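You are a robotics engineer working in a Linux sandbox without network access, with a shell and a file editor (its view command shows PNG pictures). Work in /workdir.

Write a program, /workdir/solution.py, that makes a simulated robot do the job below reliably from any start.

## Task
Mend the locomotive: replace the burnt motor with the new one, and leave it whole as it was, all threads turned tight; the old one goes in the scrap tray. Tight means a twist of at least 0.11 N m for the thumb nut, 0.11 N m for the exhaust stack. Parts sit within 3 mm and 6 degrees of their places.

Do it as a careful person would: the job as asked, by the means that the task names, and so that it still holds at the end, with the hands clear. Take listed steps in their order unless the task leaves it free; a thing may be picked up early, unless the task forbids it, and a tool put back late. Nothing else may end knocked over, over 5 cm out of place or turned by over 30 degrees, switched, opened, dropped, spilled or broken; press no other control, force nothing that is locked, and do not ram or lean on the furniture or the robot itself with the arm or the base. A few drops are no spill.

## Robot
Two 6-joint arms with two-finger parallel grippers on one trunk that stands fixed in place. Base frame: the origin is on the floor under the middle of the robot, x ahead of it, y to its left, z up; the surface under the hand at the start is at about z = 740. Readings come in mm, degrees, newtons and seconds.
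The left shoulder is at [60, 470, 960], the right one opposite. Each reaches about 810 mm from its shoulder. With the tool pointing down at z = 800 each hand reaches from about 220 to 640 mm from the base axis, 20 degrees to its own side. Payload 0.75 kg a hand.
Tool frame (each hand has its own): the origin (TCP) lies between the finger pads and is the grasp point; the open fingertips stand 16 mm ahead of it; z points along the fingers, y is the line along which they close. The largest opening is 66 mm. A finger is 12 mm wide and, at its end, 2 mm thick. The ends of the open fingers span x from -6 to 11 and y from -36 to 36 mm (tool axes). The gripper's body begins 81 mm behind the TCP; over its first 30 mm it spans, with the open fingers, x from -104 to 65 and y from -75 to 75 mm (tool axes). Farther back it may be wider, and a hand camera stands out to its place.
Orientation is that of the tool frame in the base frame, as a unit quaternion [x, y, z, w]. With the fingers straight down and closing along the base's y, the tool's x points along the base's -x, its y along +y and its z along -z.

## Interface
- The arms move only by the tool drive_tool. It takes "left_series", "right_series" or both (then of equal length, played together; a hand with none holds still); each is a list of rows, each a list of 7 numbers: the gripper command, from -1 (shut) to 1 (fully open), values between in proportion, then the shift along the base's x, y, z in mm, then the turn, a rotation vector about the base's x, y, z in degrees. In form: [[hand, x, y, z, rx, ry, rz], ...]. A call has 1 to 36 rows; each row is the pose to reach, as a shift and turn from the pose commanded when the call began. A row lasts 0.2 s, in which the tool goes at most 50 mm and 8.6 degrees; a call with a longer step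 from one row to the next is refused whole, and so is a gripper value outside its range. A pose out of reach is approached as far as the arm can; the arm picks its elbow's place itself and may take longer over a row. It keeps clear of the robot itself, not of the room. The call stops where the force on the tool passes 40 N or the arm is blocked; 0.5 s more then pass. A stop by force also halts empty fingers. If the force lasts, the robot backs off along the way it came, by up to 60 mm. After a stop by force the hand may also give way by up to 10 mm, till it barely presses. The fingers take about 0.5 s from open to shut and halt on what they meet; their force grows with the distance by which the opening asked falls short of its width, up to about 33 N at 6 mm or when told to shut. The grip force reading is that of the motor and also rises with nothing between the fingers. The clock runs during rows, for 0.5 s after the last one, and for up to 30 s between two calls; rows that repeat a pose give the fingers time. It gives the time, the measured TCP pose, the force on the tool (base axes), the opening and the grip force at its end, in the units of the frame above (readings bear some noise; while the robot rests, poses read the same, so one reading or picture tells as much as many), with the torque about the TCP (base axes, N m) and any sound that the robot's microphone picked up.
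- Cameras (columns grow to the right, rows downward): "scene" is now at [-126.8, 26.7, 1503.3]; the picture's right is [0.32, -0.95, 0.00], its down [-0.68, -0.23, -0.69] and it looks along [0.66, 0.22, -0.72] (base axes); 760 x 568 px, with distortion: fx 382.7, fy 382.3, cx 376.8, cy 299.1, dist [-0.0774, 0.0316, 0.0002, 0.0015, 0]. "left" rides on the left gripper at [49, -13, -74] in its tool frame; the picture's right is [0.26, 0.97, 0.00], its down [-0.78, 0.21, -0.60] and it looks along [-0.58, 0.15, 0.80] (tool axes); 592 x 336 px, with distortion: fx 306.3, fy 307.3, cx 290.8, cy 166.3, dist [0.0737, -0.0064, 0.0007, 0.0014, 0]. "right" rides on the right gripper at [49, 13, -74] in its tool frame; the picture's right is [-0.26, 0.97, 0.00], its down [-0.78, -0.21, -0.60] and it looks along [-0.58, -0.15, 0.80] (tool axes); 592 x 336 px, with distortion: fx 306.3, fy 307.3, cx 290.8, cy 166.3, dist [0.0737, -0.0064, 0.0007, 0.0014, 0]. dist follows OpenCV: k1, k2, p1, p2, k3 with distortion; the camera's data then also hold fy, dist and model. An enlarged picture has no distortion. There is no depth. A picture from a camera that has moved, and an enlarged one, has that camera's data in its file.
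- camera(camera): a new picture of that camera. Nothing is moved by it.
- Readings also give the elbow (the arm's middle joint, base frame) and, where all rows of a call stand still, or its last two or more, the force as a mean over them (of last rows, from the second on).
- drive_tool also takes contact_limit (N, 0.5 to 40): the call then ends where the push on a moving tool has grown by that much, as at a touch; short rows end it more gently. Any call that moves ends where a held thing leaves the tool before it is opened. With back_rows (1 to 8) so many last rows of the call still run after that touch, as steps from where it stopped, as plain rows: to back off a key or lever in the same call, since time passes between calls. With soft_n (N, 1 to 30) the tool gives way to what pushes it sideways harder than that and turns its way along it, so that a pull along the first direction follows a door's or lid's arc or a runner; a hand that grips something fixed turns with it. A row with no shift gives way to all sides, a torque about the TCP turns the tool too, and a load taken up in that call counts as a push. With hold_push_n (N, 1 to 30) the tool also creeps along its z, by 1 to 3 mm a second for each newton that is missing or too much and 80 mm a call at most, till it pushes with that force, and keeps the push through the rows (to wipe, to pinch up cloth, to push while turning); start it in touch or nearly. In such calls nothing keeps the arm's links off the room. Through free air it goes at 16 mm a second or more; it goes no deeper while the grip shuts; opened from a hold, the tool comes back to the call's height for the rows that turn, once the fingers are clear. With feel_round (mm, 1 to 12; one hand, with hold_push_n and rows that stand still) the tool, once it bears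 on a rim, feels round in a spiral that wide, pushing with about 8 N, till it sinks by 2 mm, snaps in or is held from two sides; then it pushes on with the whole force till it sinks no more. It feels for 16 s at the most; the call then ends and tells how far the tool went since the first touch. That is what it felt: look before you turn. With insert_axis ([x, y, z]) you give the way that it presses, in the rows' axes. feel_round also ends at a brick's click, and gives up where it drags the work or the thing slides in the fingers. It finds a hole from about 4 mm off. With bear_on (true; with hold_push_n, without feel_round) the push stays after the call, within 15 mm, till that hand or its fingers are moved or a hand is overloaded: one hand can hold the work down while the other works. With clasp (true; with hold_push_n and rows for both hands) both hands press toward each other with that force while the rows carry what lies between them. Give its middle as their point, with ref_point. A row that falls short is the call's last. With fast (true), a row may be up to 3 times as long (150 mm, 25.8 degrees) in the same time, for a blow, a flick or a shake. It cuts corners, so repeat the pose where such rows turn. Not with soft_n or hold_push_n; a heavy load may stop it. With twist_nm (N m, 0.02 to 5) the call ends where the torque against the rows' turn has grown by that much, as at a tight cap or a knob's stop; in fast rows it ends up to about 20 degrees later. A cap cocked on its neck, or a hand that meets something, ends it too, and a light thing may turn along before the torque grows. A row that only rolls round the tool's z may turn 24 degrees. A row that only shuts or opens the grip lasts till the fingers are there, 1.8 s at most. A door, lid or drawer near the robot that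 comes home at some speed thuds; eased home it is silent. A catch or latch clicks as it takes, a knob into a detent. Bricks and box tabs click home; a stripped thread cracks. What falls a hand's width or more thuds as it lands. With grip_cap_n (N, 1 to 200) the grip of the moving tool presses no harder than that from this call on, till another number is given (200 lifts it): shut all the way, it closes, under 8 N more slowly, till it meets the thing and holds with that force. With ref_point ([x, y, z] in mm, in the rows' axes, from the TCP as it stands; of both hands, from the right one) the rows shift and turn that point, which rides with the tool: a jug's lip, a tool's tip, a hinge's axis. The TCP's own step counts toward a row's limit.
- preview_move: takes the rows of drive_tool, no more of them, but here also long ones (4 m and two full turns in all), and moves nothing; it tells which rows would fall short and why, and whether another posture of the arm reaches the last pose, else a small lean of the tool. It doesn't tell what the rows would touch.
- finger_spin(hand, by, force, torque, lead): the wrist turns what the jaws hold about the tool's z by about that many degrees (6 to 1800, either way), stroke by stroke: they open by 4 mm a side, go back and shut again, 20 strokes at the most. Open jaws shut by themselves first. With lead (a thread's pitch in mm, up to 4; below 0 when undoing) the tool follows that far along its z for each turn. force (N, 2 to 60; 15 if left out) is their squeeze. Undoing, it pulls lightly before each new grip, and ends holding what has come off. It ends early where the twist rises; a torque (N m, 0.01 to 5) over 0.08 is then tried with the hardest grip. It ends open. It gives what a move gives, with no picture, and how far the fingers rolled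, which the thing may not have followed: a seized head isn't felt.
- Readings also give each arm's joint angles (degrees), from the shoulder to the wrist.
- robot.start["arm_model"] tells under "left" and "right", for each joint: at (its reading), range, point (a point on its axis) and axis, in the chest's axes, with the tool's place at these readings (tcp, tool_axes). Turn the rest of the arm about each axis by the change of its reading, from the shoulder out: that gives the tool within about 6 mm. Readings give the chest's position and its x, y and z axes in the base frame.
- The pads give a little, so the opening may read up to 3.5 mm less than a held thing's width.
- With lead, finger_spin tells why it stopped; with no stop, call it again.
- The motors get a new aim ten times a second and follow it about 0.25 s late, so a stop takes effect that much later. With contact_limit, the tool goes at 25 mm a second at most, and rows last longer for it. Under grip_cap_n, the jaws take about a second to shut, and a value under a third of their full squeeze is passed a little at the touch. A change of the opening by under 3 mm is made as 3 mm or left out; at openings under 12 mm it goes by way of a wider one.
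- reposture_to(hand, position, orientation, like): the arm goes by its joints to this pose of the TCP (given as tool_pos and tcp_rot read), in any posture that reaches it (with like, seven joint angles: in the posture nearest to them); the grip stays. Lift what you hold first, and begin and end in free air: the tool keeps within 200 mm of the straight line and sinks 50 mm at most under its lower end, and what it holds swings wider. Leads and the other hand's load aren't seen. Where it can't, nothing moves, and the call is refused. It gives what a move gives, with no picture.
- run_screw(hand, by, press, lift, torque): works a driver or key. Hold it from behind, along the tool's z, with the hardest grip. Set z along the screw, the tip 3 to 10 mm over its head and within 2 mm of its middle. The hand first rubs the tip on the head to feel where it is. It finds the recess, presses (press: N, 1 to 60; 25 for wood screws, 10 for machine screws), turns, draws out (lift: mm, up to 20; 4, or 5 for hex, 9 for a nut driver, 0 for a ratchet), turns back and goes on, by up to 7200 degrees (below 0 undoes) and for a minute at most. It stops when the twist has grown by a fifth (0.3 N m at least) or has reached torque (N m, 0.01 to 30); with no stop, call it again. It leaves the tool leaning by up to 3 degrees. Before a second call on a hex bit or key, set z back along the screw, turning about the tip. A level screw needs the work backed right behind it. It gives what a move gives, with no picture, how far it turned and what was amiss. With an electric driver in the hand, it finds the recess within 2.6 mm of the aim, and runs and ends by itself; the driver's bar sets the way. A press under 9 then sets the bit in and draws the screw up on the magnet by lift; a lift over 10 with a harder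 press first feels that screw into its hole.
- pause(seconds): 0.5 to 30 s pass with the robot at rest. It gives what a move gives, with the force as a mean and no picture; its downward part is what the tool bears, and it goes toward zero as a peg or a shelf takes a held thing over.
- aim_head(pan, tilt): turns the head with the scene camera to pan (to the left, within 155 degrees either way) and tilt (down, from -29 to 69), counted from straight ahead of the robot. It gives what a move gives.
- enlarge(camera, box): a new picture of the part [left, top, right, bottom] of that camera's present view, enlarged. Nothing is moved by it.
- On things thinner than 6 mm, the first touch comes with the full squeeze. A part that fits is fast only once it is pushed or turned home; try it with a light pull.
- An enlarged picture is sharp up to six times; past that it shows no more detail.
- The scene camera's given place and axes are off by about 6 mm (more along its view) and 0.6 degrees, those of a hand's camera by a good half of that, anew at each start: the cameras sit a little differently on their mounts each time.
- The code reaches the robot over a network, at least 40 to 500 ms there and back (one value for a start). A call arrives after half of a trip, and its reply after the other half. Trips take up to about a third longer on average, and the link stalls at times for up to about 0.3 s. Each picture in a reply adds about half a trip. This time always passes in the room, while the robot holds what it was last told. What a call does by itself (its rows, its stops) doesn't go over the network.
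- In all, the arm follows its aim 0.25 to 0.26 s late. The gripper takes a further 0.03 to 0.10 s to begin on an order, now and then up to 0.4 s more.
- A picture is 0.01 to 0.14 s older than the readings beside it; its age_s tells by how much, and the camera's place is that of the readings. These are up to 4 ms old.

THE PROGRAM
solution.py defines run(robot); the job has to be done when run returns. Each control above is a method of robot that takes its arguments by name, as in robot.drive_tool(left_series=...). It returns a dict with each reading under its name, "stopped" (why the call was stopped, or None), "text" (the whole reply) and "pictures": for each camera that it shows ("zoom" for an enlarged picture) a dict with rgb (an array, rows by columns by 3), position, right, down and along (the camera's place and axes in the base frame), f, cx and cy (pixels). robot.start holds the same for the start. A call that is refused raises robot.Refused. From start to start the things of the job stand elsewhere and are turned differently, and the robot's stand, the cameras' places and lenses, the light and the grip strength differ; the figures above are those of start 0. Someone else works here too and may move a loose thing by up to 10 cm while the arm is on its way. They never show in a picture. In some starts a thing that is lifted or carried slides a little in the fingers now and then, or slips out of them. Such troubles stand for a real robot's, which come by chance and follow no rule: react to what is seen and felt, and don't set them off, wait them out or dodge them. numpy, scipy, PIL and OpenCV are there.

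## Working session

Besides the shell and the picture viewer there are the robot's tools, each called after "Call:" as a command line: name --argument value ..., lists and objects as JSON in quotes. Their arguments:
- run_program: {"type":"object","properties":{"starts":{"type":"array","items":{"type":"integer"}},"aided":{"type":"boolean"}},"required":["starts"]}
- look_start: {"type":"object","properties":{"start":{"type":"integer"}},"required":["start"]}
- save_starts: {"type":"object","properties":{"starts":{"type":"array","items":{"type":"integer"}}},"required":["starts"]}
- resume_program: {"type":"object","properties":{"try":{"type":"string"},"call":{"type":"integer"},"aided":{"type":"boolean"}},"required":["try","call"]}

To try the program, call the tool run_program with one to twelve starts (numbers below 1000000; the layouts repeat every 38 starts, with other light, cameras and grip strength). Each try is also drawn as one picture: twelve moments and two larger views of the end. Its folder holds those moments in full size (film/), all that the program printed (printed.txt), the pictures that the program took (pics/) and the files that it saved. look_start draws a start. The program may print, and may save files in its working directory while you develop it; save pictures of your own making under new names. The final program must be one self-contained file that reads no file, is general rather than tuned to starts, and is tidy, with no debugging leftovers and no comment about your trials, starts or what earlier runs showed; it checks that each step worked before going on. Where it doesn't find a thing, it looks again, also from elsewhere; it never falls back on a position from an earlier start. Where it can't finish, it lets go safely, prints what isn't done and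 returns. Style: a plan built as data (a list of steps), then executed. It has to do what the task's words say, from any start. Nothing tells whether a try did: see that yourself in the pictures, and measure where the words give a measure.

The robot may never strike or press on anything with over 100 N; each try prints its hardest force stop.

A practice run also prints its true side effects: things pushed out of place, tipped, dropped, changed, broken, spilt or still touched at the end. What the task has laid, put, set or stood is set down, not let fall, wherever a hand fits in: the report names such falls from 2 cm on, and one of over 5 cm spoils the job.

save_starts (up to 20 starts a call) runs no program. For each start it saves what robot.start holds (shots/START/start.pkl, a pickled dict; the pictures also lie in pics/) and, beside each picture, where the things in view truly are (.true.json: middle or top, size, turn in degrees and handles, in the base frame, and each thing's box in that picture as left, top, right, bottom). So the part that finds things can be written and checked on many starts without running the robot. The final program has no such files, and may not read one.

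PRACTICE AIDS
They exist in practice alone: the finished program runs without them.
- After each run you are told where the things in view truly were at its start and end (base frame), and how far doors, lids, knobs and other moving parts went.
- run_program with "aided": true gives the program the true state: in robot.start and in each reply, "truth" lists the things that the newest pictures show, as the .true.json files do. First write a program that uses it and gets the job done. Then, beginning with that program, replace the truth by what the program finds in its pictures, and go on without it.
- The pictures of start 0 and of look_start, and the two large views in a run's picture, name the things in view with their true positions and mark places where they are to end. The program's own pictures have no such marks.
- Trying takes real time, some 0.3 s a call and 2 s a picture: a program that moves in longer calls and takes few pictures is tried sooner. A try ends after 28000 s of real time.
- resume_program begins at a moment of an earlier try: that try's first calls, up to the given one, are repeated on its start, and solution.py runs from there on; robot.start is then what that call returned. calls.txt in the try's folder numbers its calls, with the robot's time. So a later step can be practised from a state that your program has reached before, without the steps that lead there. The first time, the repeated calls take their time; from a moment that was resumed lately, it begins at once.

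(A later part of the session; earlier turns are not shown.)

```bash
cd /workdir/dev && cat world.py
```

```text
from arm import *
from parts import *


# ---------------------------------------------------------------- what is where

PLANAR = np.array([1, 1, 0.02, 0.01, 0.01, 1])
SEEN, GLIMPSED = 0.45, 0.35         # shares of a thing's outline that a picture has to show


def match(view, things, names, pivot, sigma, **options):
    """Fit the named things, as one rigid group, to the picture."""
    return fit(view, list(things.values()), [k for k, name in enumerate(things) if name in names], pivot, sigma, **options)


def is_sure(found):
    return bool(found) and found.score > SEEN + 0.08


def better(near, far):
    """Of the fits of a near and a far search, the near one, unless the other is clearly better."""
    return far if far and far.score > (near.score + 0.1 if near else GLIMPSED) else near


def fingers(tool, gap):
    return {s: (shape, tool @ pose((0, s * gap / 2, 0))) for s, shape in FINGERS.items()}


def frame_round(view, point, radius):
    """A box of the picture that holds a ball round the point."""
    size = np.array([view.width, view.height])
    half = size * np.clip(radius * view.f / np.linalg.norm(point - view.pose[:3, 3]) / view.width, 1 / 12, 0.5)
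    middle = np.clip(view.project(point), half, size - half)
    return [round(v) for v in (*(middle - half), *(middle + half))]


def peaks(view, colour, radius, background, allowed, count=4):
    """The patches that look most like this colour would on grey, as (likeness, middle); their radius is in pixels."""
    wanted = tones(colour) - tones(GREY)
    miss = np.linalg.norm((view.tones - background - wanted) * (0.5, 1, 1), axis=2) / np.linalg.norm(wanted * (0.5, 1, 1))
    likeness = cv2.GaussianBlur((np.exp(-2 * miss ** 2) * allowed).astype(np.float32), (0, 0), radius / 2)
    tops = np.argwhere((likeness == cv2.dilate(likeness, np.ones((2 * int(radius) + 1,) * 2))) & (likeness > 0.15))
    return sorted(((likeness[y, x], (x, y)) for y, x in tops), reverse=True)[:count]


def best_view(views, point):
    """The picture that shows the point farthest from its border."""
    return min(views, key=lambda view: np.abs(view.project(point) / (view.width, view.height) - 0.5).max())


def difference(view, earlier):
    """How much each pixel of a close-up differs from an earlier close-up of the same camera."""
    before = cv2.warpPerspective(earlier.tones, view.K @ np.linalg.inv(earlier.K), (view.width, view.height), borderMode=cv2.BORDER_REPLICATE)
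    return np.linalg.norm(cv2.GaussianBlur(view.tones - before, (0, 0), 2), axis=2)


def turned(T, part):
    """The poses in which a part looks as it does at T."""
    return [T @ pose(rotation=rot((0, 0, yaw))) for yaw in part.likeness]


def resting_poses(part):
    """How a part can rest with its mark over the origin of a level surface."""
    period = 360 / len(part.likeness)
    turns = [rot((0, 0, yaw)) @ rot((0, tilt, 0)) for tilt in (0, *part.tumbles) for yaw in ROUND if tilt % 180 or yaw < period]
    return [pose((*-(R @ part.mark)[:2], -(part.shape.corners @ R[2]).min()), R) for R in turns]


def tilt_of(T):
    return math.degrees(math.acos(np.clip(T[2, 2], -1, 1)))


def upright(T):
    return tilt_of(T) < 20


def underside(name, T):
    """The height of a part's lowest point."""
    return apply(T, PARTS[name].shape.corners)[:, 2].min()


class World:
    """Where the things are, in the work frame, and the ways to see it."""

    def __init__(self, robot, hands):
        self.robot, self.hands = robot, hands
        self.at = {name: pose(part.place) for name, part in PARTS.items() if name not in ("new motor", "tray")}
        self.fitted = set(self.at)      # the parts that sit in their places on the chassis
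        self.scrapped = set()           # the parts that lie in the tray
        self.last_seen = {}             # where the parts were whose places are not known ...
        self.last_tiles = {}            # ... and how the board looked then
        self.refuted = []               # (name, pose) of what a hand's camera did not bear out
        self.held = None                # (hand, name, the part's pose in the tool frame)
        self.scene = None               # the scene camera's whole view ...
        self.tiles = []                 # ... and its latest close-ups of the board

    def things(self, hand=None, tool=None):
        things = {"board": (BOARD, np.eye(4)), "chassis": (CHASSIS, np.eye(4))}
        things.update({name: (PARTS[name].shape, T) for name, T in self.at.items()})
        if hand:
            tool = hand.pose if tool is None else tool
            things.update(fingers(tool, hand.gap))
            if self.held:
                things[self.held[1]] = (PARTS[self.held[1]].shape, tool @ self.held[2])
        return things

    @property
    def loco(self):
        return {"chassis", *self.fitted}

    @property
    def loose(self):
        return set(PARTS) - self.fitted - self.scrapped - {self.held and self.held[1]}

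    def forget(self, name):
        self.last_seen[name], self.last_tiles[name] = self.at.pop(name), self.tiles
        return self.last_seen[name]

    # ---- with the scene camera

    def close_up(self, point, radius):
        box = frame_round(self.scene, np.asarray(point, float), radius)
        view = View(self.robot.enlarge(camera="scene", box=box)["pictures"]["zoom"])
        view.pose = self.scene.pose
        return view

    def move_frame(self, motion):
        self.scene.pose = inv(motion) @ self.scene.pose
        for hand in self.hands:
            hand.frame = hand.frame @ motion

    def find_loco(self):
        """Find the locomotive, and lay the work frame on it."""
        for pan, tilt in ((0, 52), (25, 48), (-25, 48)):
            self.robot.aim_head(pan=pan, tilt=tilt)
            self.tiles, self.last_tiles = [], {}
            self.scene = View(self.robot.camera(camera="scene")["pictures"]["scene"])
            pixels = np.stack(np.meshgrid(np.arange(self.scene.width), np.arange(self.scene.height)), -1)
            below = self.scene.on_level(pixels, 830).reshape(*pixels.shape[:2], 3)
            in_reach = (np.abs(below[..., :2] - (430, 0)) < (230, 400)).all(-1)
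            radius = 40 * self.scene.f / 900
            for _, (x, y) in peaks(self.scene, GREEN, radius, np.median(self.scene.tones, axis=(0, 1)), in_reach):
                view = self.close_up(below[y, x], 330)
                for yaw in sorted(ROUND, key=lambda yaw: min(yaw, 360 - yaw)):
                    frame = pose((*below[y, x, :2], 0), rot((0, 0, yaw)))
                    view.pose = inv(frame) @ self.scene.pose
                    found = match(view, self.things(), self.loco | {"board"}, (0, 0, 800), (40, 40, 8, 0.5, 0.5, 12),
                                  reach=70, turns=(-12, -6, 0, 6, 12))
                    if found.score > GLIMPSED - 0.1:
                        self.move_frame(frame @ twist(found.x * (1, 1, 0, 0, 0, 1), np.zeros(3)))
                        found = match(self.close_up((0, 0, 780), 330), self.things(), self.loco | {"board"}, (0, 0, 780),
                                      (6, 6, 6, 0.6, 0.6, 0.6), reach=20)
                        self.scene.pose = inv(found.motion) @ self.scene.pose
                        return
        raise Trouble("the locomotive is not to be seen")

    def follow_loco(self, view):
        """Keep the work frame on the locomotive, should it have been moved with or on its board."""
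        for spread, options in ((4, dict(reach=12)), (50, dict(reach=180, turns=range(-15, 16, 5), tries=6))):
            found = match(view, self.things(), self.loco | {"board"}, (0, 0, 780), spread * PLANAR * (1, 1, 1, 1, 1, 0.25), **options)
            if found.score > GLIMPSED:
                self.move_frame(found.motion)
                view.pose = self.scene.pose
                found = match(view, self.things(), self.loco, (0, 0, 790), 2 * PLANAR, reach=12)
                return self.move_frame(found.motion if found.score > GLIMPSED else np.eye(4))
        raise Trouble("the board is not where it was")

    def survey(self, wanted=()):
        """See where the loose things lie now, and look for the wanted ones. One that is found nowhere is taken to be hidden where it was."""
        tiles = [self.close_up((-30, y, 760), 220) for y in (0, -230, 230)]
        self.follow_loco(tiles[0])
        for view in tiles:
            view.pose = self.scene.pose
        unseen = {}
        for name in sorted(self.loose & set(self.at)):
            score, T = self.confirm(best_view(tiles, self.at[name][:3, 3]), name, self.at[name])
            if score < GLIMPSED:
                unseen[name] = self.forget(name)
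            else:
                self.at[name] = T
        self.tiles = tiles
        self.last_tiles = {name: earlier for name, earlier in self.last_tiles.items() if name in self.loose - set(self.at)}
        for name in sorted({*wanted, *unseen} & self.loose - set(self.at), reverse=True):
            if not self.search(self.tiles, name) and name in unseen:
                self.at[name] = unseen[name]

    def confirm(self, view, name, T, spread=6.0, turn=6.0):
        """How well a part is seen to rest near T, and its pose there."""
        part = PARTS[name]
        things = {**self.things(), name: (part.shape, T)}
        middle = apply(T, part.mark)
        turns = (0,) if part.likeness == ROUND and abs(T[2, 2]) > 0.9 else (-2 * turn, 0, 2 * turn)
        reach = 2 * spread * view.f / np.linalg.norm(middle - view.pose[:3, 3])
        found = match(view, things, {name}, middle, np.r_[spread, spread, turn * PLANAR[2:]], reach=reach, turns=turns)
        return (found.score if found.count > 15 else 0.0), found.motion @ T

    def search(self, views, name, hand=None):
        """Look for a loose part in these pictures: on the bare board, where it belongs, then on other tops. Notes it if it is found."""
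        part, best = PARTS[name], GLIMPSED
        in_place = [(best_view(views, place), [pose(place)]) for place in (part.place, part.stand) if place]
        bodies = list(self.things(hand).values())
        for guesses in (self.guesses(views, name, bodies, [GREY]), in_place, self.guesses(views, name, bodies, TOP_COLOURS)):
            for view, poses in guesses:
                for T in poses:
                    score, T = self.confirm(view, name, T, part.spread, 8)
                    score *= self.likelihood(name, T) * view.inside(view.project(apply(T, part.shape.corners))).mean()
                    if score > best and self.is_in_sight(view, name, T) and (guesses is in_place or self.is_borne(name, T)):
                        best, self.at[name] = score, T
                if best > SEEN:
                    return True
        return best > GLIMPSED

    def likelihood(self, name, T):
        """A weight for a pose: a part rather stands than lies, is not turned round, and is not where it was looked for in vain."""
        if len(PARTS[name].likeness) == 1 and T[:2, 1] @ self.last_seen[name][:2, 1] < -0.1:
            return 0.0
        refuted = any(other == name and np.linalg.norm(T[:3, 3] - at[:3, 3]) < 8 and T[:3, 2] @ at[:3, 2] > 0.9 for other, at in self.refuted)
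        return (1 if upright(T) else 0.9) * (0.7 if refuted else 1)

    def suspect(self, name, bodies, points):
        """Whether a lost part may be at these points: it was near, or the scene camera does not show them as it did."""
        if not self.last_tiles.get(name):
            return np.ones(points.shape[:-1], bool)
        rays = points - self.scene.pose[:3, 3]
        distance = np.linalg.norm(rays, axis=-1)
        depth = cast(bodies, self.scene.pose[:3, 3], (rays / distance[..., None]).reshape(-1, 3))[0].reshape(distance.shape)
        same = np.zeros(distance.shape, bool)
        for tile, earlier in zip(self.tiles, self.last_tiles[name]):
            pixels = tile.project(points)
            same |= tile.inside(pixels) & (sample(difference(tile, earlier), pixels) < 0.1)
        near = np.linalg.norm((points - apply(self.last_seen[name], PARTS[name].mark))[..., :2], axis=-1) < 40
        return ~same | (depth < distance - 5) | (near & (underside(name, self.last_seen[name]) < OVER_BOARD))

    def guesses(self, views, name, bodies, colours):
        """For the patches in a part's colour on the tops that have these colours: the picture, and how the part might rest there."""
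        part, patches = PARTS[name], []
        for view in views:
            small = np.stack(np.meshgrid(np.arange(2, view.width, 4), np.arange(2, view.height, 4)), -1)
            eye, rays = view.pose[:3, 3], view.rays(small)
            depth, shades, _ = cast(bodies, eye, rays)
            board, tops = ((np.abs(shades[:, None] - among).max(-1) < 1).any(-1).reshape(small.shape[:2]) for among in ([GREY], colours))
            if board.sum() > 200:
                background = np.median(view.tones[2::4, 2::4][board], axis=0)
                tops &= self.suspect(name, bodies, (eye + rays * (np.minimum(depth, 3000)[:, None] - 10)).reshape(*board.shape, 3))
                tops = cv2.resize(tops.astype(np.uint8), (view.width, view.height), interpolation=cv2.INTER_NEAREST)
                radius = 0.4 * np.ptp(part.bounds, axis=0).min() * view.f * -view.pose[2, 2] / (view.pose[2, 3] - BOARD_TOP)
                patches += [(likeness, pixel, view) for likeness, pixel in peaks(view, part.colour, radius, background, tops)]
        tried = []
        for _, pixel, view in sorted(patches, key=lambda patch: -patch[0]):
            spot = view.on_level(pixel, BOARD_TOP)[0]
            if len(tried) < 4 and all(np.linalg.norm(spot - other) > part.spread for other in tried):
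                tried.append(spot)
                poses = [pose((*view.on_level(pixel, level + apply(T, part.mark)[2])[0, :2], level)) @ T
                         for level in TOP_LEVELS for T in resting_poses(part)]
                yield best_view(views, spot), [T for T in poses if self.likelihood(name, T) and self.is_borne(name, T)]

    def is_borne(self, name, T):
        """Whether there is a top right under a part at T."""
        bodies = [body for other, body in self.things().items() if other != name]
        depth = cast(bodies, np.r_[apply(T, PARTS[name].mark)[:2], 1000], np.array([[0, 0, -1.0]]))[0][0]
        return abs(1000 - depth - underside(name, T)) < 1.5

    def is_in_sight(self, view, name, T):
        """Whether a part at T would show, and is not just another one that is known to be there."""
        rays = apply(T, 0.5 * (PARTS[name].shape.corners + PARTS[name].mark)) - view.pose[:3, 3]
        distance = np.linalg.norm(rays, axis=1)
        others = [(PARTS[other].shape, at) for other, at in self.at.items() if other not in (name, "tray")]
        return np.mean(cast(others, view.pose[:3, 3], rays / distance[:, None])[0] > distance) > 0.3

    def off_place(self, name):
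        """How far across a part is from its place on the chassis."""
        return np.linalg.norm((self.at[name][:3, 3] - PARTS[name].place)[:2])

    def on_chassis(self, name):
        return underside(name, self.at[name]) > OVER_BOARD

    def check_fitted(self, name):
        """Count a part as fitted if it is seen in its place."""
        view = self.close_up((0, 0, 810), 170)
        self.follow_loco(view)
        view.pose = self.scene.pose
        place = min(turned(pose(PARTS[name].place), PARTS[name]), key=lambda T: abs(offset(T, self.at[name])[5]))
        score, seen = self.confirm(view, name, place, 3, 3)
        miss = offset(place, seen)
        if score < GLIMPSED or np.linalg.norm(miss[:2]) > 2.4 or abs(miss[5]) > 3:
            return False
        self.at[name] = place
        self.fitted.add(name)
        return True

    def check_scrapped(self, name):
        """Count a part as scrapped if something dark is seen in the red tray."""
        if "tray" not in self.at:
            return False
        tray = self.at["tray"]
        view = self.close_up(tray[:3, 3], 110)
        inside = np.stack(np.meshgrid(np.arange(-40, 41), np.arange(-50, 51), [22]), -1)[:, :, 0]
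        redness = sample(view.tones, view.project(apply(tray, inside)))[..., 1]
        if np.mean(redness < 0.5 * np.median(redness)) > 0.025:
            self.scrapped.add(name)
        return name in self.scrapped

    # ---- with a hand's camera

    def calibrate(self, hand):
        """Find how the camera sits on the hand, from the fingers in its picture."""
        view = hand.view()
        view.pose = hand.stated_mount
        things = {**fingers(np.eye(4), hand.gap), "backdrop": (BACKDROP, np.eye(4))}
        found = match(view, things, set(FINGERS), (0, 0, 0), (3, 3, 3, 0.3, 0.3, 0.3), reach=30)
        if found.score < 0.7:
            raise Trouble(f"the {hand.name} camera does not show its fingers")
        hand.mount = inv(found.motion) @ hand.stated_mount

    def sight_loco(self, hand, view, things, needed=True):
        """The locomotive's motion against where the hand takes it to be."""
        sigma = 1.5 * np.maximum(np.sqrt(np.diag(hand.pose_doubt())), (1, 1, 1, 0.4, 0.4, 0.4))
        pivot = hand.pose[:3, 3]
        found = match(view, things, self.loco, pivot, sigma, reach=15, tries=2)
        if needed and found.score < SEEN:
            wide = match(view, things, self.loco | {"board"}, pivot, np.maximum(sigma, (6, 6, 6, 2, 2, 2)),
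                         reach=45, turns=(-6, -4, -2, 0, 2, 4, 6), tries=5, heights=(0,) if found.score > GLIMPSED else (0, -12, 12))
            found = max(found, wide, key=lambda f: f.score)
        if needed and found.score < GLIMPSED:
            raise Trouble(f"the {hand.name} camera does not find the locomotive")
        return found

    def take_bearings(self, hand, needed=True):
        """Correct the hand's pose by what its camera sees of the locomotive; a held part may hide it where it is not needed."""
        view = hand.view()
        found = self.sight_loco(hand, view, self.things(hand), needed)
        if found.score > GLIMPSED and found.count > 60:
            hand.learn(inv(found.motion) @ hand.pose, found.info)
        view.pose = hand.pose @ hand.mount
        return view

    def sight(self, hand, view, name, T, sigma, heights=(0,)):
        """The fit of a part near T to a picture that may show the hand's fingers, or None."""
        part = PARTS[name]
        middle = apply(T, (0, 0, part.hold))
        reach = 3 * sigma[0] * view.f / np.linalg.norm(middle - view.pose[:3, 3])
        found = match(view, {**self.things(hand), name: (part.shape, T)}, {name}, middle, sigma,
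                      reach=reach, turns=(-sigma[5], 0, sigma[5]), heights=heights)
        return found if found.score > GLIMPSED - 0.07 and found.count > 25 else None

    def sight_loose(self, hand, view, name, T):
        """The pose of a loose part that should be near T; if it is not there, its place is forgotten."""
        tilt = 3 if underside(name, T) > OVER_BOARD else 0.7
        near = self.sight(hand, view, name, T, (4, 4, 2.5, tilt, tilt, 4))
        found = better(near, self.sight(hand, view, name, T, (14, 14, 6, tilt, tilt, 10), (0,) if is_sure(near) else (0, -9, 9)))
        if not found or np.linalg.norm(found.x[:2]) > 15:
            self.refuted.append((name, self.forget(name)))
            raise Trouble(f"the {name} is not where it was")
        return found.motion @ T

    def sight_held(self, view):
        """See how the held part sits in the fingers; returns the covariance of that."""
        hand, name, grip = self.held
        tilt = 0.7 if PARTS[name].thread else 4
        found = self.sight(hand, view, name, hand.pose @ grip, (2.5, 2.5, 2.5, tilt, tilt, tilt))
        if not is_sure(found):      # it may have slid
            found = better(found, self.sight(hand, view, name, hand.pose @ grip, (4, 4, 8, 4, 4, 4), (0, -6, -12, -18)))
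        if not found:
            return np.diag([4, 4, 4, 1, 1, 1.0])
        self.held = hand, name, inv(hand.pose) @ found.motion @ hand.pose @ grip
        return found.doubt(view)

    def sight_over_place(self):
        """See where the held part hangs over the locomotive, with the hand's camera and the scene camera."""
        hand = self.held[0]
        doubt = self.sight_held(self.take_bearings(hand, needed=False)) + hand.pose_doubt()
        _, name, grip = self.held
        view = self.close_up((0, 0, 840), 150)
        loco = match(view, self.things(hand), self.loco, (0, 0, 790), 2 * PLANAR, reach=8)
        view.pose = inv(loco.motion) @ view.pose
        found = self.sight(hand, view, name, hand.pose @ grip, (2, 2, 2, 0.7, 0.7, 1.5))
        if found and loco.score > GLIMPSED - 0.07:
            x = doubt @ np.linalg.solve(doubt + found.doubt(view), found.x)
            self.held = hand, name, inv(hand.pose) @ twist(x, found.pivot) @ hand.pose @ grip

    def height_over_place(self, hand, name, grip):
        """How far a gripped part is seen to be over its place, be the locomotive lifted along or not."""
        view, T = hand.view(), hand.pose @ grip
        found = self.sight(hand, view, name, T, (2, 2, 2, 0.7, 0.7, 0.7))
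        things = self.things(hand)
        things["gripped"] = things.pop(name)[0], T
        loco = self.sight_loco(hand, view, things)
        return (inv(loco.motion) @ (found.motion @ T if found else T))[2, 3] - PARTS[name].place[2]
```

```bash
cd /workdir/dev && cat parts.py && cat vis.py
```

```text
from vis import *
from dataclasses import dataclass


# ---------------------------------------------------------------- the things
# Work frame: the origin lies on the floor under the middle of the chassis, y points to the cab's end, z up.
# A loose part has its own frame, with the origin in the middle of its foot.

TABLE_TOP, BOARD_TOP, DECK_TOP, TRAY_FLOOR = 740.0, 752.0, 794.0, 4.0
OVER_BOARD = BOARD_TOP + 22         # a part that is higher does not rest on the board
BOARD_X, BOARD_Y = (-190.0, 120.0), (-380.0, 380.0)
GREY, WOOD, BEECH, SLEEPER = (135, 132, 130), (170, 130, 90), (175, 135, 85), (70, 52, 45)
BRASS, DULL_BRASS, STEEL, LEAD = (215, 170, 60), (130, 95, 26), (160, 155, 150), (150, 150, 165)
BLACK, SLATE, RED, GREEN, WHITE = (45, 43, 45), (85, 84, 90), (160, 50, 45), (55, 105, 60), (200, 192, 188)
TOP_COLOURS = [WOOD, SLATE, LEAD, GREEN]        # of the tops that a part may come to lie on, the board's aside
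TOP_LEVELS = [BOARD_TOP, TABLE_TOP, DECK_TOP, 803.3, 834.0, 856.0]


def around(half, middle=0.0):
    return middle - half, middle + half


def board_solids():
    solids = [(box(around(1000), around(1000), (700, TABLE_TOP)), WOOD), (box(BOARD_X, BOARD_Y, (TABLE_TOP, BOARD_TOP)), GREY),
              (box(around(20.1, 25), around(20.1, 190.4), (BOARD_TOP, 770)), BEECH), (drum(4.7, (769, 770.05), (25, 190.4), 12), SLEEPER)]
    solids += [(box(around(35.9), around(5.1, 29.1 * k), (BOARD_TOP, 755.2)), SLEEPER) for k in range(-4, 5)]
    for s in (-1, 1):
        solids += [(box(around(2, 17.5 * s), around(125.3), (755.2, 760)), BRASS),
                   (box(around(39.6), around(1.4, 109.5 * s), (BOARD_TOP, 771)), BEECH)]
        solids += [(box(around(8, 37.9 * t), around(8.9, 72.8 * s), (BOARD_TOP, 779.2)), BEECH) for t in (-1, 1)]
    return solids


def chassis_solids():
    solids = [(box(around(42.25), around(104.2), (792, DECK_TOP)), SLATE), (box(around(38.9), around(104.2), (782.3, 792)), BLACK),
              (box(around(27), around(104.2), (766, 782.3)), BLACK),
              (np.vstack([box(around(36.7), around(22.6, 72.2), [DECK_TOP]), box(around(34.3), around(20.2, 72.2), [803.3])]), WOOD),
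              (drum(5.4, (793, 794.05), (0, -14), 14), (15, 15, 15)),
              (drum(2.8, (DECK_TOP, 852.7), (0, -86.1), 12), DULL_BRASS), (drum(2, (852.7, 866.5), (0, -86.1), 10), STEEL)]
    for s in (-1, 1):
        solids += [(box(around(41.7), (104.2 * s, 107.4 * s), (766.8, DECK_TOP)), RED),
                   (box(around(11.8), (107.4 * s, 114.2 * s), (781.5, 790.7)), BLACK),
                   (box(around(38.8), around(6.3, 35.5 * s), (778.9, 788)), BRASS),
                   (box(around(8), around(1.4, 68 * s - 28.3), (DECK_TOP, 798.3)), BLACK),
                   (drum(4, (DECK_TOP, 824), (0, 32 * s - 14), 12), DULL_BRASS), (drum(2, (824, 844), (0, 32 * s - 14), 10), STEEL)]
        solids += [(box(around(1.4, 22 * s), around(8, y), (DECK_TOP, 798.3)), BLACK) for y in (22.1, -82.3)]
    inner, outer = (drum(radius, (DECK_TOP, 800.3), (0, -14), 16).reshape(2, 16, 3) for radius in (12.3, 15.45))
    return solids + [(np.vstack([ring[:, [k - 1, k]].reshape(-1, 3) for ring in (inner, outer)]), (225, 218, 205)) for k in range(16)]


def cab_solids():
    arch = [(41.3 * t, 104.2 - 8.1 * t * t) for t in np.linspace(-1, 1, 11)] + [(-41.3, 94.1), (41.3, 94.1)]
    solids = [(box(around(39.2), around(25.05), (0, 95)), GREEN), (np.array([(x, y, z) for y in around(27.15) for x, z in arch]), WHITE),
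              (box(around(27.9), (-35.9, -25.05), (62.2, 65.1)), GREEN), (box(around(39.6), around(10.1), (29.5, 42.7)), (200, 110, 70)),
              (box(around(39.5), around(18.3), (57.6, 87.3)), BRASS), (box(around(39.7), around(16.45), (59.45, 85.45)), BLACK)]
    for s in (-1, 1):
        solids += [(box(around(12.3, 18.1 * s), around(25.35), (69.5, 89.4)), BRASS),
                   (box(around(10.45, 18.1 * s), around(25.55), (71.35, 87.55)), BLACK)]
    return solids


def bonnet_solids():
    solids = [(box(around(26.1), around(72.1), (0, 62)), GREEN), (box(around(20.1), (-72.9, -72.1), (7.8, 54.4)), (110, 80, 35)),
              (drum(3.2, (61, 62.05), (0, -58), 12), (15, 20, 15))]
    return solids + [(box(around(27.1), around(1.25, y), (19.6, 26.6)), BRASS) for y in (28.3, -15.9, -60.1)]


def motor_solids(can, cap):
    return [(drum(12.05, (15, 40.3)), can), (drum(12.05, (40.3, 45)), cap), (drum(3.8, (0, 15), sides=12), DULL_BRASS)]


def tray_solids():
    corners = [drum(radius, [z], (x, y), 12) for radius, z in ((4.5, 0), (6.3, 2.5), (7, 22)) for x in (-38, 38) for y in (-48, 48)]
    return [(np.vstack(corners), (150, 50, 45))]


def finger_solids(s):
    tip = [(9.4, -0.1, 16.2), (9.4, 1.6, 16.2), (-0.5, -0.1, 15.7), (-0.5, 1.6, 15.7),
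           (15.2, 4.55, -30), (18.6, 21.9, -30), (-16.8, 4.4, -30), (-16.8, 21.9, -30)]
    root = [(15.2, 4, -30.1), (19, 23, -30.1), (-17, 4, -30.1), (-17, 23, -30.1), (-32, 7.5, -70), (-32, 45, -70), (26, 5, -70), (26, 45, -70)]
    knuckle = drum(12, (4, 46), (15, -46), 12)[:, [0, 2, 1]]
    return [(np.array(corners) * (1, s, 1), colour) for corners, colour in ((tip, (35, 32, 30)), (root, None), (knuckle, None))]


BOARD, CHASSIS = Shape(board_solids()), Shape(chassis_solids())
FINGERS = {s: Shape(finger_solids(s)) for s in (-1, 1)}
BACKDROP = Shape([(box(around(900), around(900), (400, 410)), (400, 400, 400))])
ROUND = tuple(range(0, 360, 30))


@dataclass
class Part:
    shape: Shape
    colour: tuple               # a colour that tells it from the board ...
    mark: tuple                 # ... and the middle of what has it
    likeness: tuple = (0,)      # turns about its upright axis that leave it alike
    place: tuple = None         # its foot on the chassis
    hold: float = 0.0           # the height at which the pads take it ...
    spins: tuple = (0,)         # ... with the tool turned by one of these
    width: float = 0.0          # between the pads
    opening: float = 0.0        # of the fingers that come and go
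    entry: float = 0.0          # how far over its place it meets its guides ...
    key: tuple = (0, 0, 0)      # ... with this point
    lift: float = 0.0           # how far over its place it is clear of the rest
    thread: float = 0.0         # degrees for which its thread surely holds
    berth: tuple = (0, 0, 0)    # how far aside it comes down, till it is near its guides
    stand: tuple = None         # its foot in the block that is made for it
    tumbles: tuple = ()         # the tilts, about its y, at which it can rest after a fall
    walls: tuple = ()           # the boxes that hold it, if it is hollow

    @property
    def bounds(self):
        return np.array([self.shape.corners.min(0), self.shape.corners.max(0)])

    @property
    def spread(self):
        """How far from its mark its colour may show best."""
        return max(8.0, 0.3 * np.ptp(self.bounds, axis=0).max())


def nut(y):
    shape = Shape([(drum(10, (4, 12)), (150, 115, 40)), (drum(5.5, (0, 4), sides=14), DULL_BRASS), (drum(2.3, (11, 12.05), sides=12), (70, 45, 12))])
    return Part(shape, (190, 145, 40), (0, 0, 9), ROUND, (0, y, 834), 11, (0,), 20, 34, 12, lift=32, thread=2130, tumbles=(42, 90, 180))


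def motor(can, cap, colour, mark, stand=None):
    shape = Shape(motor_solids(can, cap))
    return Part(shape, colour, mark, ROUND, (0, -14, 779), 33, (0,), 24, 40, 15, lift=45, stand=stand, tumbles=(90, 180))


PARTS = {
    "cab": Part(Shape(cab_solids()), GREEN, (0, 0, 45), (0,), (0, 72.3, DECK_TOP), 82, (0, 180), 52, 66, 10, lift=78, berth=(0, 5, 0),
                tumbles=(89, -89)),
    "stack": Part(Shape([(drum(7.9, (0, 30)), (30, 30, 30)), (drum(9.55, (30, 33)), (150, 115, 40)), (drum(6.8, (32, 33.1)), BLACK)]),
                  (22, 22, 22), (0, 0, 14), ROUND, (0, -86.1, 856), 13, (0,), 16, 42, 12, lift=32, thread=1650, tumbles=(87, 180)),
    "bonnet": Part(Shape(bonnet_solids()), GREEN, (0, 0, 40), (0,), (0, -28.1, DECK_TOP), 42, (90, -90), 52, 66, 14, (0, -40, 45), 90),
    "rear nut": nut(18),
    "front nut": nut(-46),
    "ballast": Part(Shape([(box(around(14.9), around(42), (0, 10)), LEAD)] + [(drum(3.1, (9, 10.05), (0, y), 12), BLACK) for y in (-32, 32)]),
                    (120, 120, 138), (0, 0, 8), (0,), (0, -14, 824), 9, (90, -90), 30, 46, 22, lift=42),
    "burnt motor": motor((75, 50, 32), (75, 70, 72), (65, 50, 42), (0, 0, 32)),
    "new motor": motor((165, 160, 158), (200, 70, 60), (190, 62, 55), (0, 0, 43), (25, 190.4, 755)),
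    "tray": Part(Shape(tray_solids()), (150, 50, 45), (0, 0, 14), (0, 180),
                 walls=[np.transpose([*sides, (0, 22)]) for s in (-1, 1)
                        for sides in ((around(3, 42 * s), around(55)), (around(45), around(3, 52 * s)))]),
}

# Boxes (low corner, high corner) that the gripper keeps out of: table, board, what is fixed on it and what may stand round it.
BLOCK_BOX, CHASSIS_BOX = np.array([[(5, 170, 740), (45, 211, 770)], [(-46, -126, 740), (46, 126, DECK_TOP)]], float)
FIXED_BOXES = np.array([[(-1000, -1000, 700), (1000, 1000, TABLE_TOP)], np.transpose([BOARD_X, BOARD_Y, (TABLE_TOP, BOARD_TOP)]),
                        BLOCK_BOX, CHASSIS_BOX, [(-37, 49, 740), (37, 95, 804)],
                        [(-4, 14, 740), (4, 22, 846)], [(-4, -50, 740), (4, -42, 846)], [(-3, -89, 740), (3, -83, 868)],
                        [(185, -1000, 740), (1000, 1000, 1010)], [(-1000, 490, 740), (1000, 1000, 880)],
                        [(-1000, -1000, 740), (1000, -490, 880)]], float)
TRUNK = np.array([(-1000, -1000, 740), (200, 1000, 842)], float)         # in the base frame
import math
import cv2
import numpy as np
from scipy.spatial import ConvexHull
from scipy.spatial.transform import Rotation


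# ---------------------------------------------------------------- poses

def rot(vector):
    """Rotation matrix of a rotation vector in degrees."""
    return cv2.Rodrigues(np.radians(np.asarray(vector, float)))[0]


def rotvec(matrix):
    return np.degrees(Rotation.from_matrix(matrix[:3, :3]).as_rotvec())


def pose(position=(0, 0, 0), rotation=None):
    T = np.eye(4)
    T[:3, 3] = position
    if rotation is not None:
        T[:3, :3] = rotation
    return T


def inv(T):
    return pose(-T[:3, :3].T @ T[:3, 3], T[:3, :3].T)


def apply(T, points):
    return np.asarray(points, float) @ T[:3, :3].T + T[:3, 3]


def twist(x, pivot):
    """The motion that turns by x[3:] about the pivot and shifts by x[:3]."""
    R = rot(x[3:])
    return pose(pivot - R @ pivot + x[:3], R)


def offset(A, B):
    """Shift and turn that lead from pose A to pose B."""
    return np.r_[B[:3, 3] - A[:3, 3], rotvec(B[:3, :3] @ A[:3, :3].T)]


# ---------------------------------------------------------------- shapes

def box(x, y, z):
    return np.array([(a, b, c) for a in x for b in y for c in z], float)


def drum(radius, z, at=(0, 0), sides=28):
    angles = np.arange(sides) * 2 * math.pi / sides
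    radius = radius * (1 + 3.3 / sides ** 2)
    return np.array([(at[0] + radius * math.cos(a), at[1] + radius * math.sin(a), h) for h in z for a in angles])


class Shape:
    """A rigid thing made of convex solids, each given as (corners, colour). A solid without a colour only hides."""

    def __init__(self, solids):
        self.solids, corners, edges, normals = [], [], [], []
        self.middles = np.array([points.mean(0) for points, _ in solids])
        self.radii = np.array([np.linalg.norm(points - points.mean(0), axis=1).max() for points, _ in solids])
        count = 0
        for points, colour in solids:
            hull = ConvexHull(points)
            planes = hull.equations
            self.solids.append((planes[np.unique(planes.round(4) + 0.0, axis=0, return_index=True)[1]], colour))
            for a, face in enumerate(hull.simplices):
                for k, b in enumerate(hull.neighbors[a]):
                    if colour is not None and a < b and planes[a, :3] @ planes[b, :3] < 0.99999:
                        edges.append(np.delete(face, k) + count)
                        normals.append((planes[a, :3], planes[b, :3]))
            corners.append(points)
            count += len(points)
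        self.corners = np.vstack(corners)
        self.edges = np.array(edges, int).reshape(-1, 2)
        self.normals = np.array(normals).reshape(-1, 2, 3)
        self.sharp = (self.normals[:, 0] * self.normals[:, 1]).sum(1) < 0.85


def cast(bodies, eye, rays):
    """Distance, shaded colour (NaN where unknown) and body index of what each unit ray meets first."""
    depth = np.full(len(rays), np.inf)
    colours = np.full((len(rays), 3), np.nan)
    owner = np.full(len(rays), -1)
    for index, (shape, T) in enumerate(bodies):
        origin, local = apply(inv(T), eye), rays @ T[:3, :3]
        reach = shape.middles - origin
        span = (reach ** 2).sum(1) - shape.radii ** 2
        passing = reach @ local.T > np.where(span > 0, np.sqrt(np.abs(span)), -np.inf)[:, None]
        for k in np.flatnonzero(passing.any(1)):
            (planes, colour), near = shape.solids[k], np.flatnonzero(passing[k])
            slope = local[near] @ planes[:, :3].T
            slope[np.abs(slope) < 1e-9] = 1e-9
            t = -(planes[:, :3] @ origin + planes[:, 3]) / slope
            entries = np.where(slope < 0, t, -np.inf)
            entry = entries.max(1)
            hit = (entry < np.where(slope > 0, t, np.inf).min(1)) & (entry > 0) & (entry < depth[near])
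            near = near[hit]
            depth[near], owner[near] = entry[hit], index
            if colour is None:
                colours[near] = np.nan
            else:
                upward = planes[entries[hit].argmax(1), :3] @ T[2, :3]
                colours[near] = np.outer(0.65 + 0.35 * upward, colour)
    return depth, colours, owner


# ---------------------------------------------------------------- pictures

TONES = np.array([[1 / 3, 1 / 3, 1 / 3], [1.6, -1.6, 0], [0.8, 0.8, -1.6]], np.float32)


def tones(rgb):
    """Log brightness and two colour ratios: their steps at an edge do not depend on the light's strength or cast."""
    return np.log(np.asarray(rgb, np.float32) + 20) @ TONES.T


class View:
    """A picture with its lens and the camera's pose (x right, y down, z along the view)."""

    def __init__(self, picture):
        self.rgb = np.asarray(picture["rgb"])
        self.height, self.width = self.rgb.shape[:2]
        self.f = picture["f"]
        self.K = np.array([[self.f, 0, picture["cx"]], [0, picture.get("fy", self.f), picture["cy"]], [0, 0, 1.0]])
        self.dist = np.array(picture.get("dist", np.zeros(5)), float)
        axes = np.array([picture["right"], picture["down"], picture["along"]], float).T
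        self.pose = pose(picture["position"], Rotation.from_matrix(axes).as_matrix())
        self.smooth = cv2.GaussianBlur(self.rgb.astype(np.float32), (0, 0), 0.6)
        self.tones = tones(self.smooth)

    def project(self, points):
        local = apply(inv(self.pose), points)
        xy = local[..., :2] / np.maximum(local[..., 2:], 1e-6)
        x, y = np.clip(xy[..., 0], -1.8, 1.8), np.clip(xy[..., 1], -1.8, 1.8)
        k1, k2, p1, p2, k3 = self.dist
        r2 = x * x + y * y
        gain = 1 + r2 * (k1 + r2 * (k2 + r2 * k3))
        bent = np.stack([x * gain + 2 * p1 * x * y + p2 * (r2 + 2 * x * x),
                         y * gain + 2 * p2 * x * y + p1 * (r2 + 2 * y * y)], -1)
        return bent * self.K.diagonal()[:2] + self.K[:2, 2]

    def rays(self, pixels):
        xy = cv2.undistortPoints(np.asarray(pixels, float).reshape(-1, 1, 2), self.K, self.dist)[:, 0]
        rays = np.c_[xy, np.ones(len(xy))] @ self.pose[:3, :3].T
        return rays / np.linalg.norm(rays, axis=1, keepdims=True)

    def on_level(self, pixels, z):
        """Where the rays of these pixels meet the level plane at height z."""
        eye, rays = self.pose[:3, 3], self.rays(pixels)
        return eye + rays * ((z - eye[2]) / rays[:, 2:])

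    def inside(self, pixels, margin=0):
        return ((pixels >= margin) & (pixels <= np.array([self.width, self.height]) - 1 - margin)).all(-1)


def sample(image, pixels):
    pixels = pixels.astype(np.float32)
    return cv2.remap(image, pixels[..., 0], pixels[..., 1], cv2.INTER_LINEAR, borderMode=cv2.BORDER_REPLICATE)


# ---------------------------------------------------------------- fitting shapes to pictures

def outline(view, bodies, wanted, spacing=4.0):
    """Points on the visible edges of the wanted bodies, with their normals in the picture and the tone step to expect."""
    eye = view.pose[:3, 3]
    found = []
    for index in wanted:
        shape, T = bodies[index]
        ends = shape.corners[shape.edges]
        facing = np.einsum("ekc,ec->ek", shape.normals, apply(inv(T), eye) - ends[:, 0]) > 0
        shown = np.flatnonzero((facing[:, 0] != facing[:, 1]) | (facing.all(1) & shape.sharp))
        if not len(shown):
            continue
        ends = apply(T, ends[shown])
        along = ends[:, 1] - ends[:, 0]
        length = np.linalg.norm(along, axis=1)
        closest = ends[:, 0] + along * np.clip(((eye - ends[:, 0]) * along).sum(1) / length ** 2, 0, 1)[:, None]
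        steps = np.r_[0, np.cumsum(length * view.f / np.linalg.norm(closest - eye, axis=1) / spacing)]
        marks = np.arange(0.5, steps[-1])
        edge = np.searchsorted(steps, marks) - 1
        share = (marks - steps[edge]) / np.diff(steps)[edge]
        found.append(np.c_[ends[edge, 0] + along[edge] * share[:, None], along[edge] / length[edge, None],
                           np.full(len(edge), index), shown[edge], share])
    found = np.vstack(found) if found else np.zeros((0, 9))
    found = found[((found[:, :3] - eye) @ view.pose[:3, 2] > 15) & view.inside(view.project(found[:, :3]), 3)]
    if not len(found):
        return found[:, :3], found[:, :2], found[:, :3], found[:, 6:]
    points = found[:, :3]
    pixels = view.project(points)
    tangent = view.project(points + 0.2 * found[:, 3:6]) - pixels
    normal = tangent[:, ::-1] * (1, -1) / (np.linalg.norm(tangent, axis=1, keepdims=True) + 1e-9)
    distance = np.linalg.norm(points - eye, axis=1)
    depth, colours, _ = cast(bodies, eye, np.vstack([(points - eye) / distance[:, None],
                                                     view.rays(pixels - 1.5 * normal), view.rays(pixels + 1.5 * normal)]))
    depth, colours = depth.reshape(3, -1), colours.reshape(3, -1, 3)
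    step = tones(colours[2]) - tones(colours[1])
    keep = (depth[0] > distance - 0.15) & (np.linalg.norm(np.nan_to_num(step), axis=1) > 0.15)
    return points[keep], normal[keep], step[keep], found[keep, 6:]


def search_edges(view, pixels, normal, step, reach):
    """For each point: how far along its normal the picture shows the expected step, and how well it does (0 to 1)."""
    shifts = np.arange(-reach - 2, reach + 2.1, 0.5)
    line = pixels[:, None] + normal[:, None] * shifts[:, None]
    profile = sample(view.tones, line)
    change = profile[:, 4:] - profile[:, :-4]
    size = np.linalg.norm(step, axis=1, keepdims=True)
    agreement = np.einsum("nsc,nc->ns", change, step / size)
    quality = np.tanh(np.maximum(agreement, 0) / (0.08 + 0.25 * size)) * np.clip(agreement / (np.linalg.norm(change, axis=2) + 1e-6), 0, 1)
    peak = (agreement[:, 2:-2] >= agreement[:, 1:-3]) & (agreement[:, 2:-2] >= agreement[:, 3:-1])
    rating = quality[:, 2:-2] * peak * np.exp(-0.5 * (shifts[4:-4] / (0.8 * reach)) ** 2)
    best = rating.argmax(1) + 2
    rows = np.arange(len(best))[:, None]
    plain = sample(view.smooth, line)
    slope = (plain[:, 3:-1] - plain[:, 1:-3])[rows, best[:, None] + np.arange(-2, 3)]
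    weight = np.maximum(np.einsum("nsc,nc->ns", slope, slope[:, 2]), 0)
    weight = (weight - 0.8 * weight.min(1, keepdims=True)) + 1e-6
    fine = weight @ np.arange(-1, 1.1, 0.5) / weight.sum(1)
    return shifts[best + 2] + 1.2 * fine, quality[rows[:, 0], best] * (rating.max(1) > 0.1)


def jacobian(view, points, normal, pivot):
    base = view.project(points)
    return np.stack([((view.project(apply(twist(0.02 * unit, pivot), points)) - base) * normal).sum(1) / 0.02
                     for unit in np.eye(6)], 1)


def coarse_guesses(view, points, normal, step, reach, turns, count):
    """The best few shifts and turns of the outline in the picture, as displacements of its points."""
    blur = max(1.2, reach / 14)
    stride = max(1, round(blur * 0.8))
    pixels = view.project(points)
    middle = pixels.mean(0)
    span = np.linalg.norm(pixels - middle, axis=1).max() + reach + 3 * blur
    low, high = (np.clip(middle + side * span, 0, (view.width, view.height)).astype(int) for side in (-1, 1))
    soft = cv2.GaussianBlur(view.tones[low[1]:high[1], low[0]:high[0]], (0, 0), blur)
    gy, gx = np.gradient(soft * 2.5 * blur, axis=(0, 1))
    pad = int(reach) + 2
    field = np.pad(np.concatenate([gx, gy], 2), ((pad, pad), (pad, pad), (0, 0)))
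    grid = np.arange(-(int(reach) // stride), int(reach) // stride + 1) * stride
    pick = np.unique(np.linspace(0, len(points) - 1, 260).astype(int))
    size = np.linalg.norm(step[pick], axis=1)
    probe = (normal[pick, :, None] * (step[pick] / size[:, None])[:, None]).reshape(-1, 6).astype(np.float32)
    guesses = []
    for turn in turns:
        turned = middle + (pixels - middle) @ rot((0, 0, turn))[:2, :2].T
        at = np.clip(turned[pick].round().astype(int), low, high - 1) - low + pad
        patches = field[at[:, 1, None, None] + grid[:, None], at[:, 0, None, None] + grid]
        response = np.einsum("nyxc,nc->nyx", patches, probe) / (0.08 + 0.4 * size[:, None, None])
        score = np.tanh(response).clip(-0.3).mean(0).astype(np.float32)
        for y, x in np.argwhere(score == cv2.dilate(score, np.ones((5, 5)))):
            guesses.append((score[y, x], turned + (grid[x], grid[y]) - pixels))
    guesses.sort(key=lambda guess: -guess[0])
    chosen = []
    for _, shift in guesses[:60]:
        if all(np.abs(shift - other).max() > 3 * blur for other in chosen):
            chosen.append(shift)
    return chosen[:count]


class Fit:
    """The motion that lays some bodies on their edges in a picture; `score` is the share of the outline that was found."""

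    def __init__(self, x, pivot, score=0.0, count=0, info=None):
        self.x, self.pivot, self.motion, self.score, self.count = x, pivot, twist(x, pivot), score, count
        self.info = np.zeros((6, 6)) if info is None else info

    def doubt(self, view):
        """The covariance of a small thing's shift and turn: its distance from the camera is the least sure."""
        ray = 0.015 * np.r_[self.pivot - view.pose[:3, 3], 0, 0, 0]
        return np.linalg.inv(self.info + 0.05 * np.eye(6)) + 0.04 * np.eye(6) + np.outer(ray, ray)


def shifted(bodies, moving, motion):
    return [(shape, motion @ T if index in moving else T) for index, (shape, T) in enumerate(bodies)]


def refine(view, bodies, moving, pivot, sigma, x, reaches):
    """Gauss-Newton on the edge distances, from the motion x, with a prior of the given spread around no motion."""
    prior = np.diag(1 / np.square(sigma))
    for reach in reaches:
        points, normal, step, _ = outline(view, shifted(bodies, moving, twist(x, pivot)), moving)
        if len(points) < 8:
            return Fit(x, pivot)
        for _ in range(2):
            pixels = view.project(points)
            gap, quality = search_edges(view, pixels, normal, step, reach)
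            J = jacobian(view, points, normal, pivot + x[:3])
            dx = np.zeros(6)
            for scale in (reach, reach / 2, reach / 4, reach / 4):
                weight = quality / (1 + ((gap - J @ dx) / scale) ** 2) ** 2
                info = (J.T * weight) @ J / (1.0 + 0.4 * reach) ** 2
                dx = np.linalg.solve(info + prior, (J.T * weight) @ gap / (1.0 + 0.4 * reach) ** 2 - prior @ x)
            points = apply(twist(dx, pivot + x[:3]), points)
            x = np.r_[x[:3] + dx[:3], rotvec(rot(dx[3:]) @ rot(x[3:]))]
    support = quality * np.exp(-0.5 * ((gap - J @ dx) / 0.8) ** 2)
    return Fit(x, pivot, support.mean(), len(points), info)


def fit(view, bodies, moving, pivot, sigma, reach, turns=(0,), tries=3, heights=(0,)):
    """Move the given bodies together till they match the picture; first search within a reach (pixels), at these turns and heights."""
    sigma, pivot = np.asarray(sigma, float), np.asarray(pivot, float)
    starts = []
    for lift in np.outer(heights, np.eye(6)[2]):
        points, normal, step, _ = outline(view, shifted(bodies, moving, pose(lift[:3])), moving)
        if len(points) >= 8:
            J = np.vstack([jacobian(view, points, np.tile(axis, (len(points), 1)), pivot + lift[:3]) for axis in np.eye(2)])
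            starts += [lift + np.linalg.solve(J.T @ J / len(points) + np.diag(4 / sigma ** 2), J.T @ shift.T.ravel() / len(points))
                       for shift in coarse_guesses(view, points, normal, step, reach, turns, tries)]
    fits = [refine(view, bodies, moving, pivot, sigma, x, (8, 4) if reach > 15 else (4,)) for x in starts or [np.zeros(6)]]
    best = max(fits, key=lambda f: f.score * f.count ** 0.25 * math.exp(-0.004 * np.sum((f.x / sigma) ** 2)))
    return refine(view, bodies, moving, pivot, sigma, best.x, (3, 2))
```

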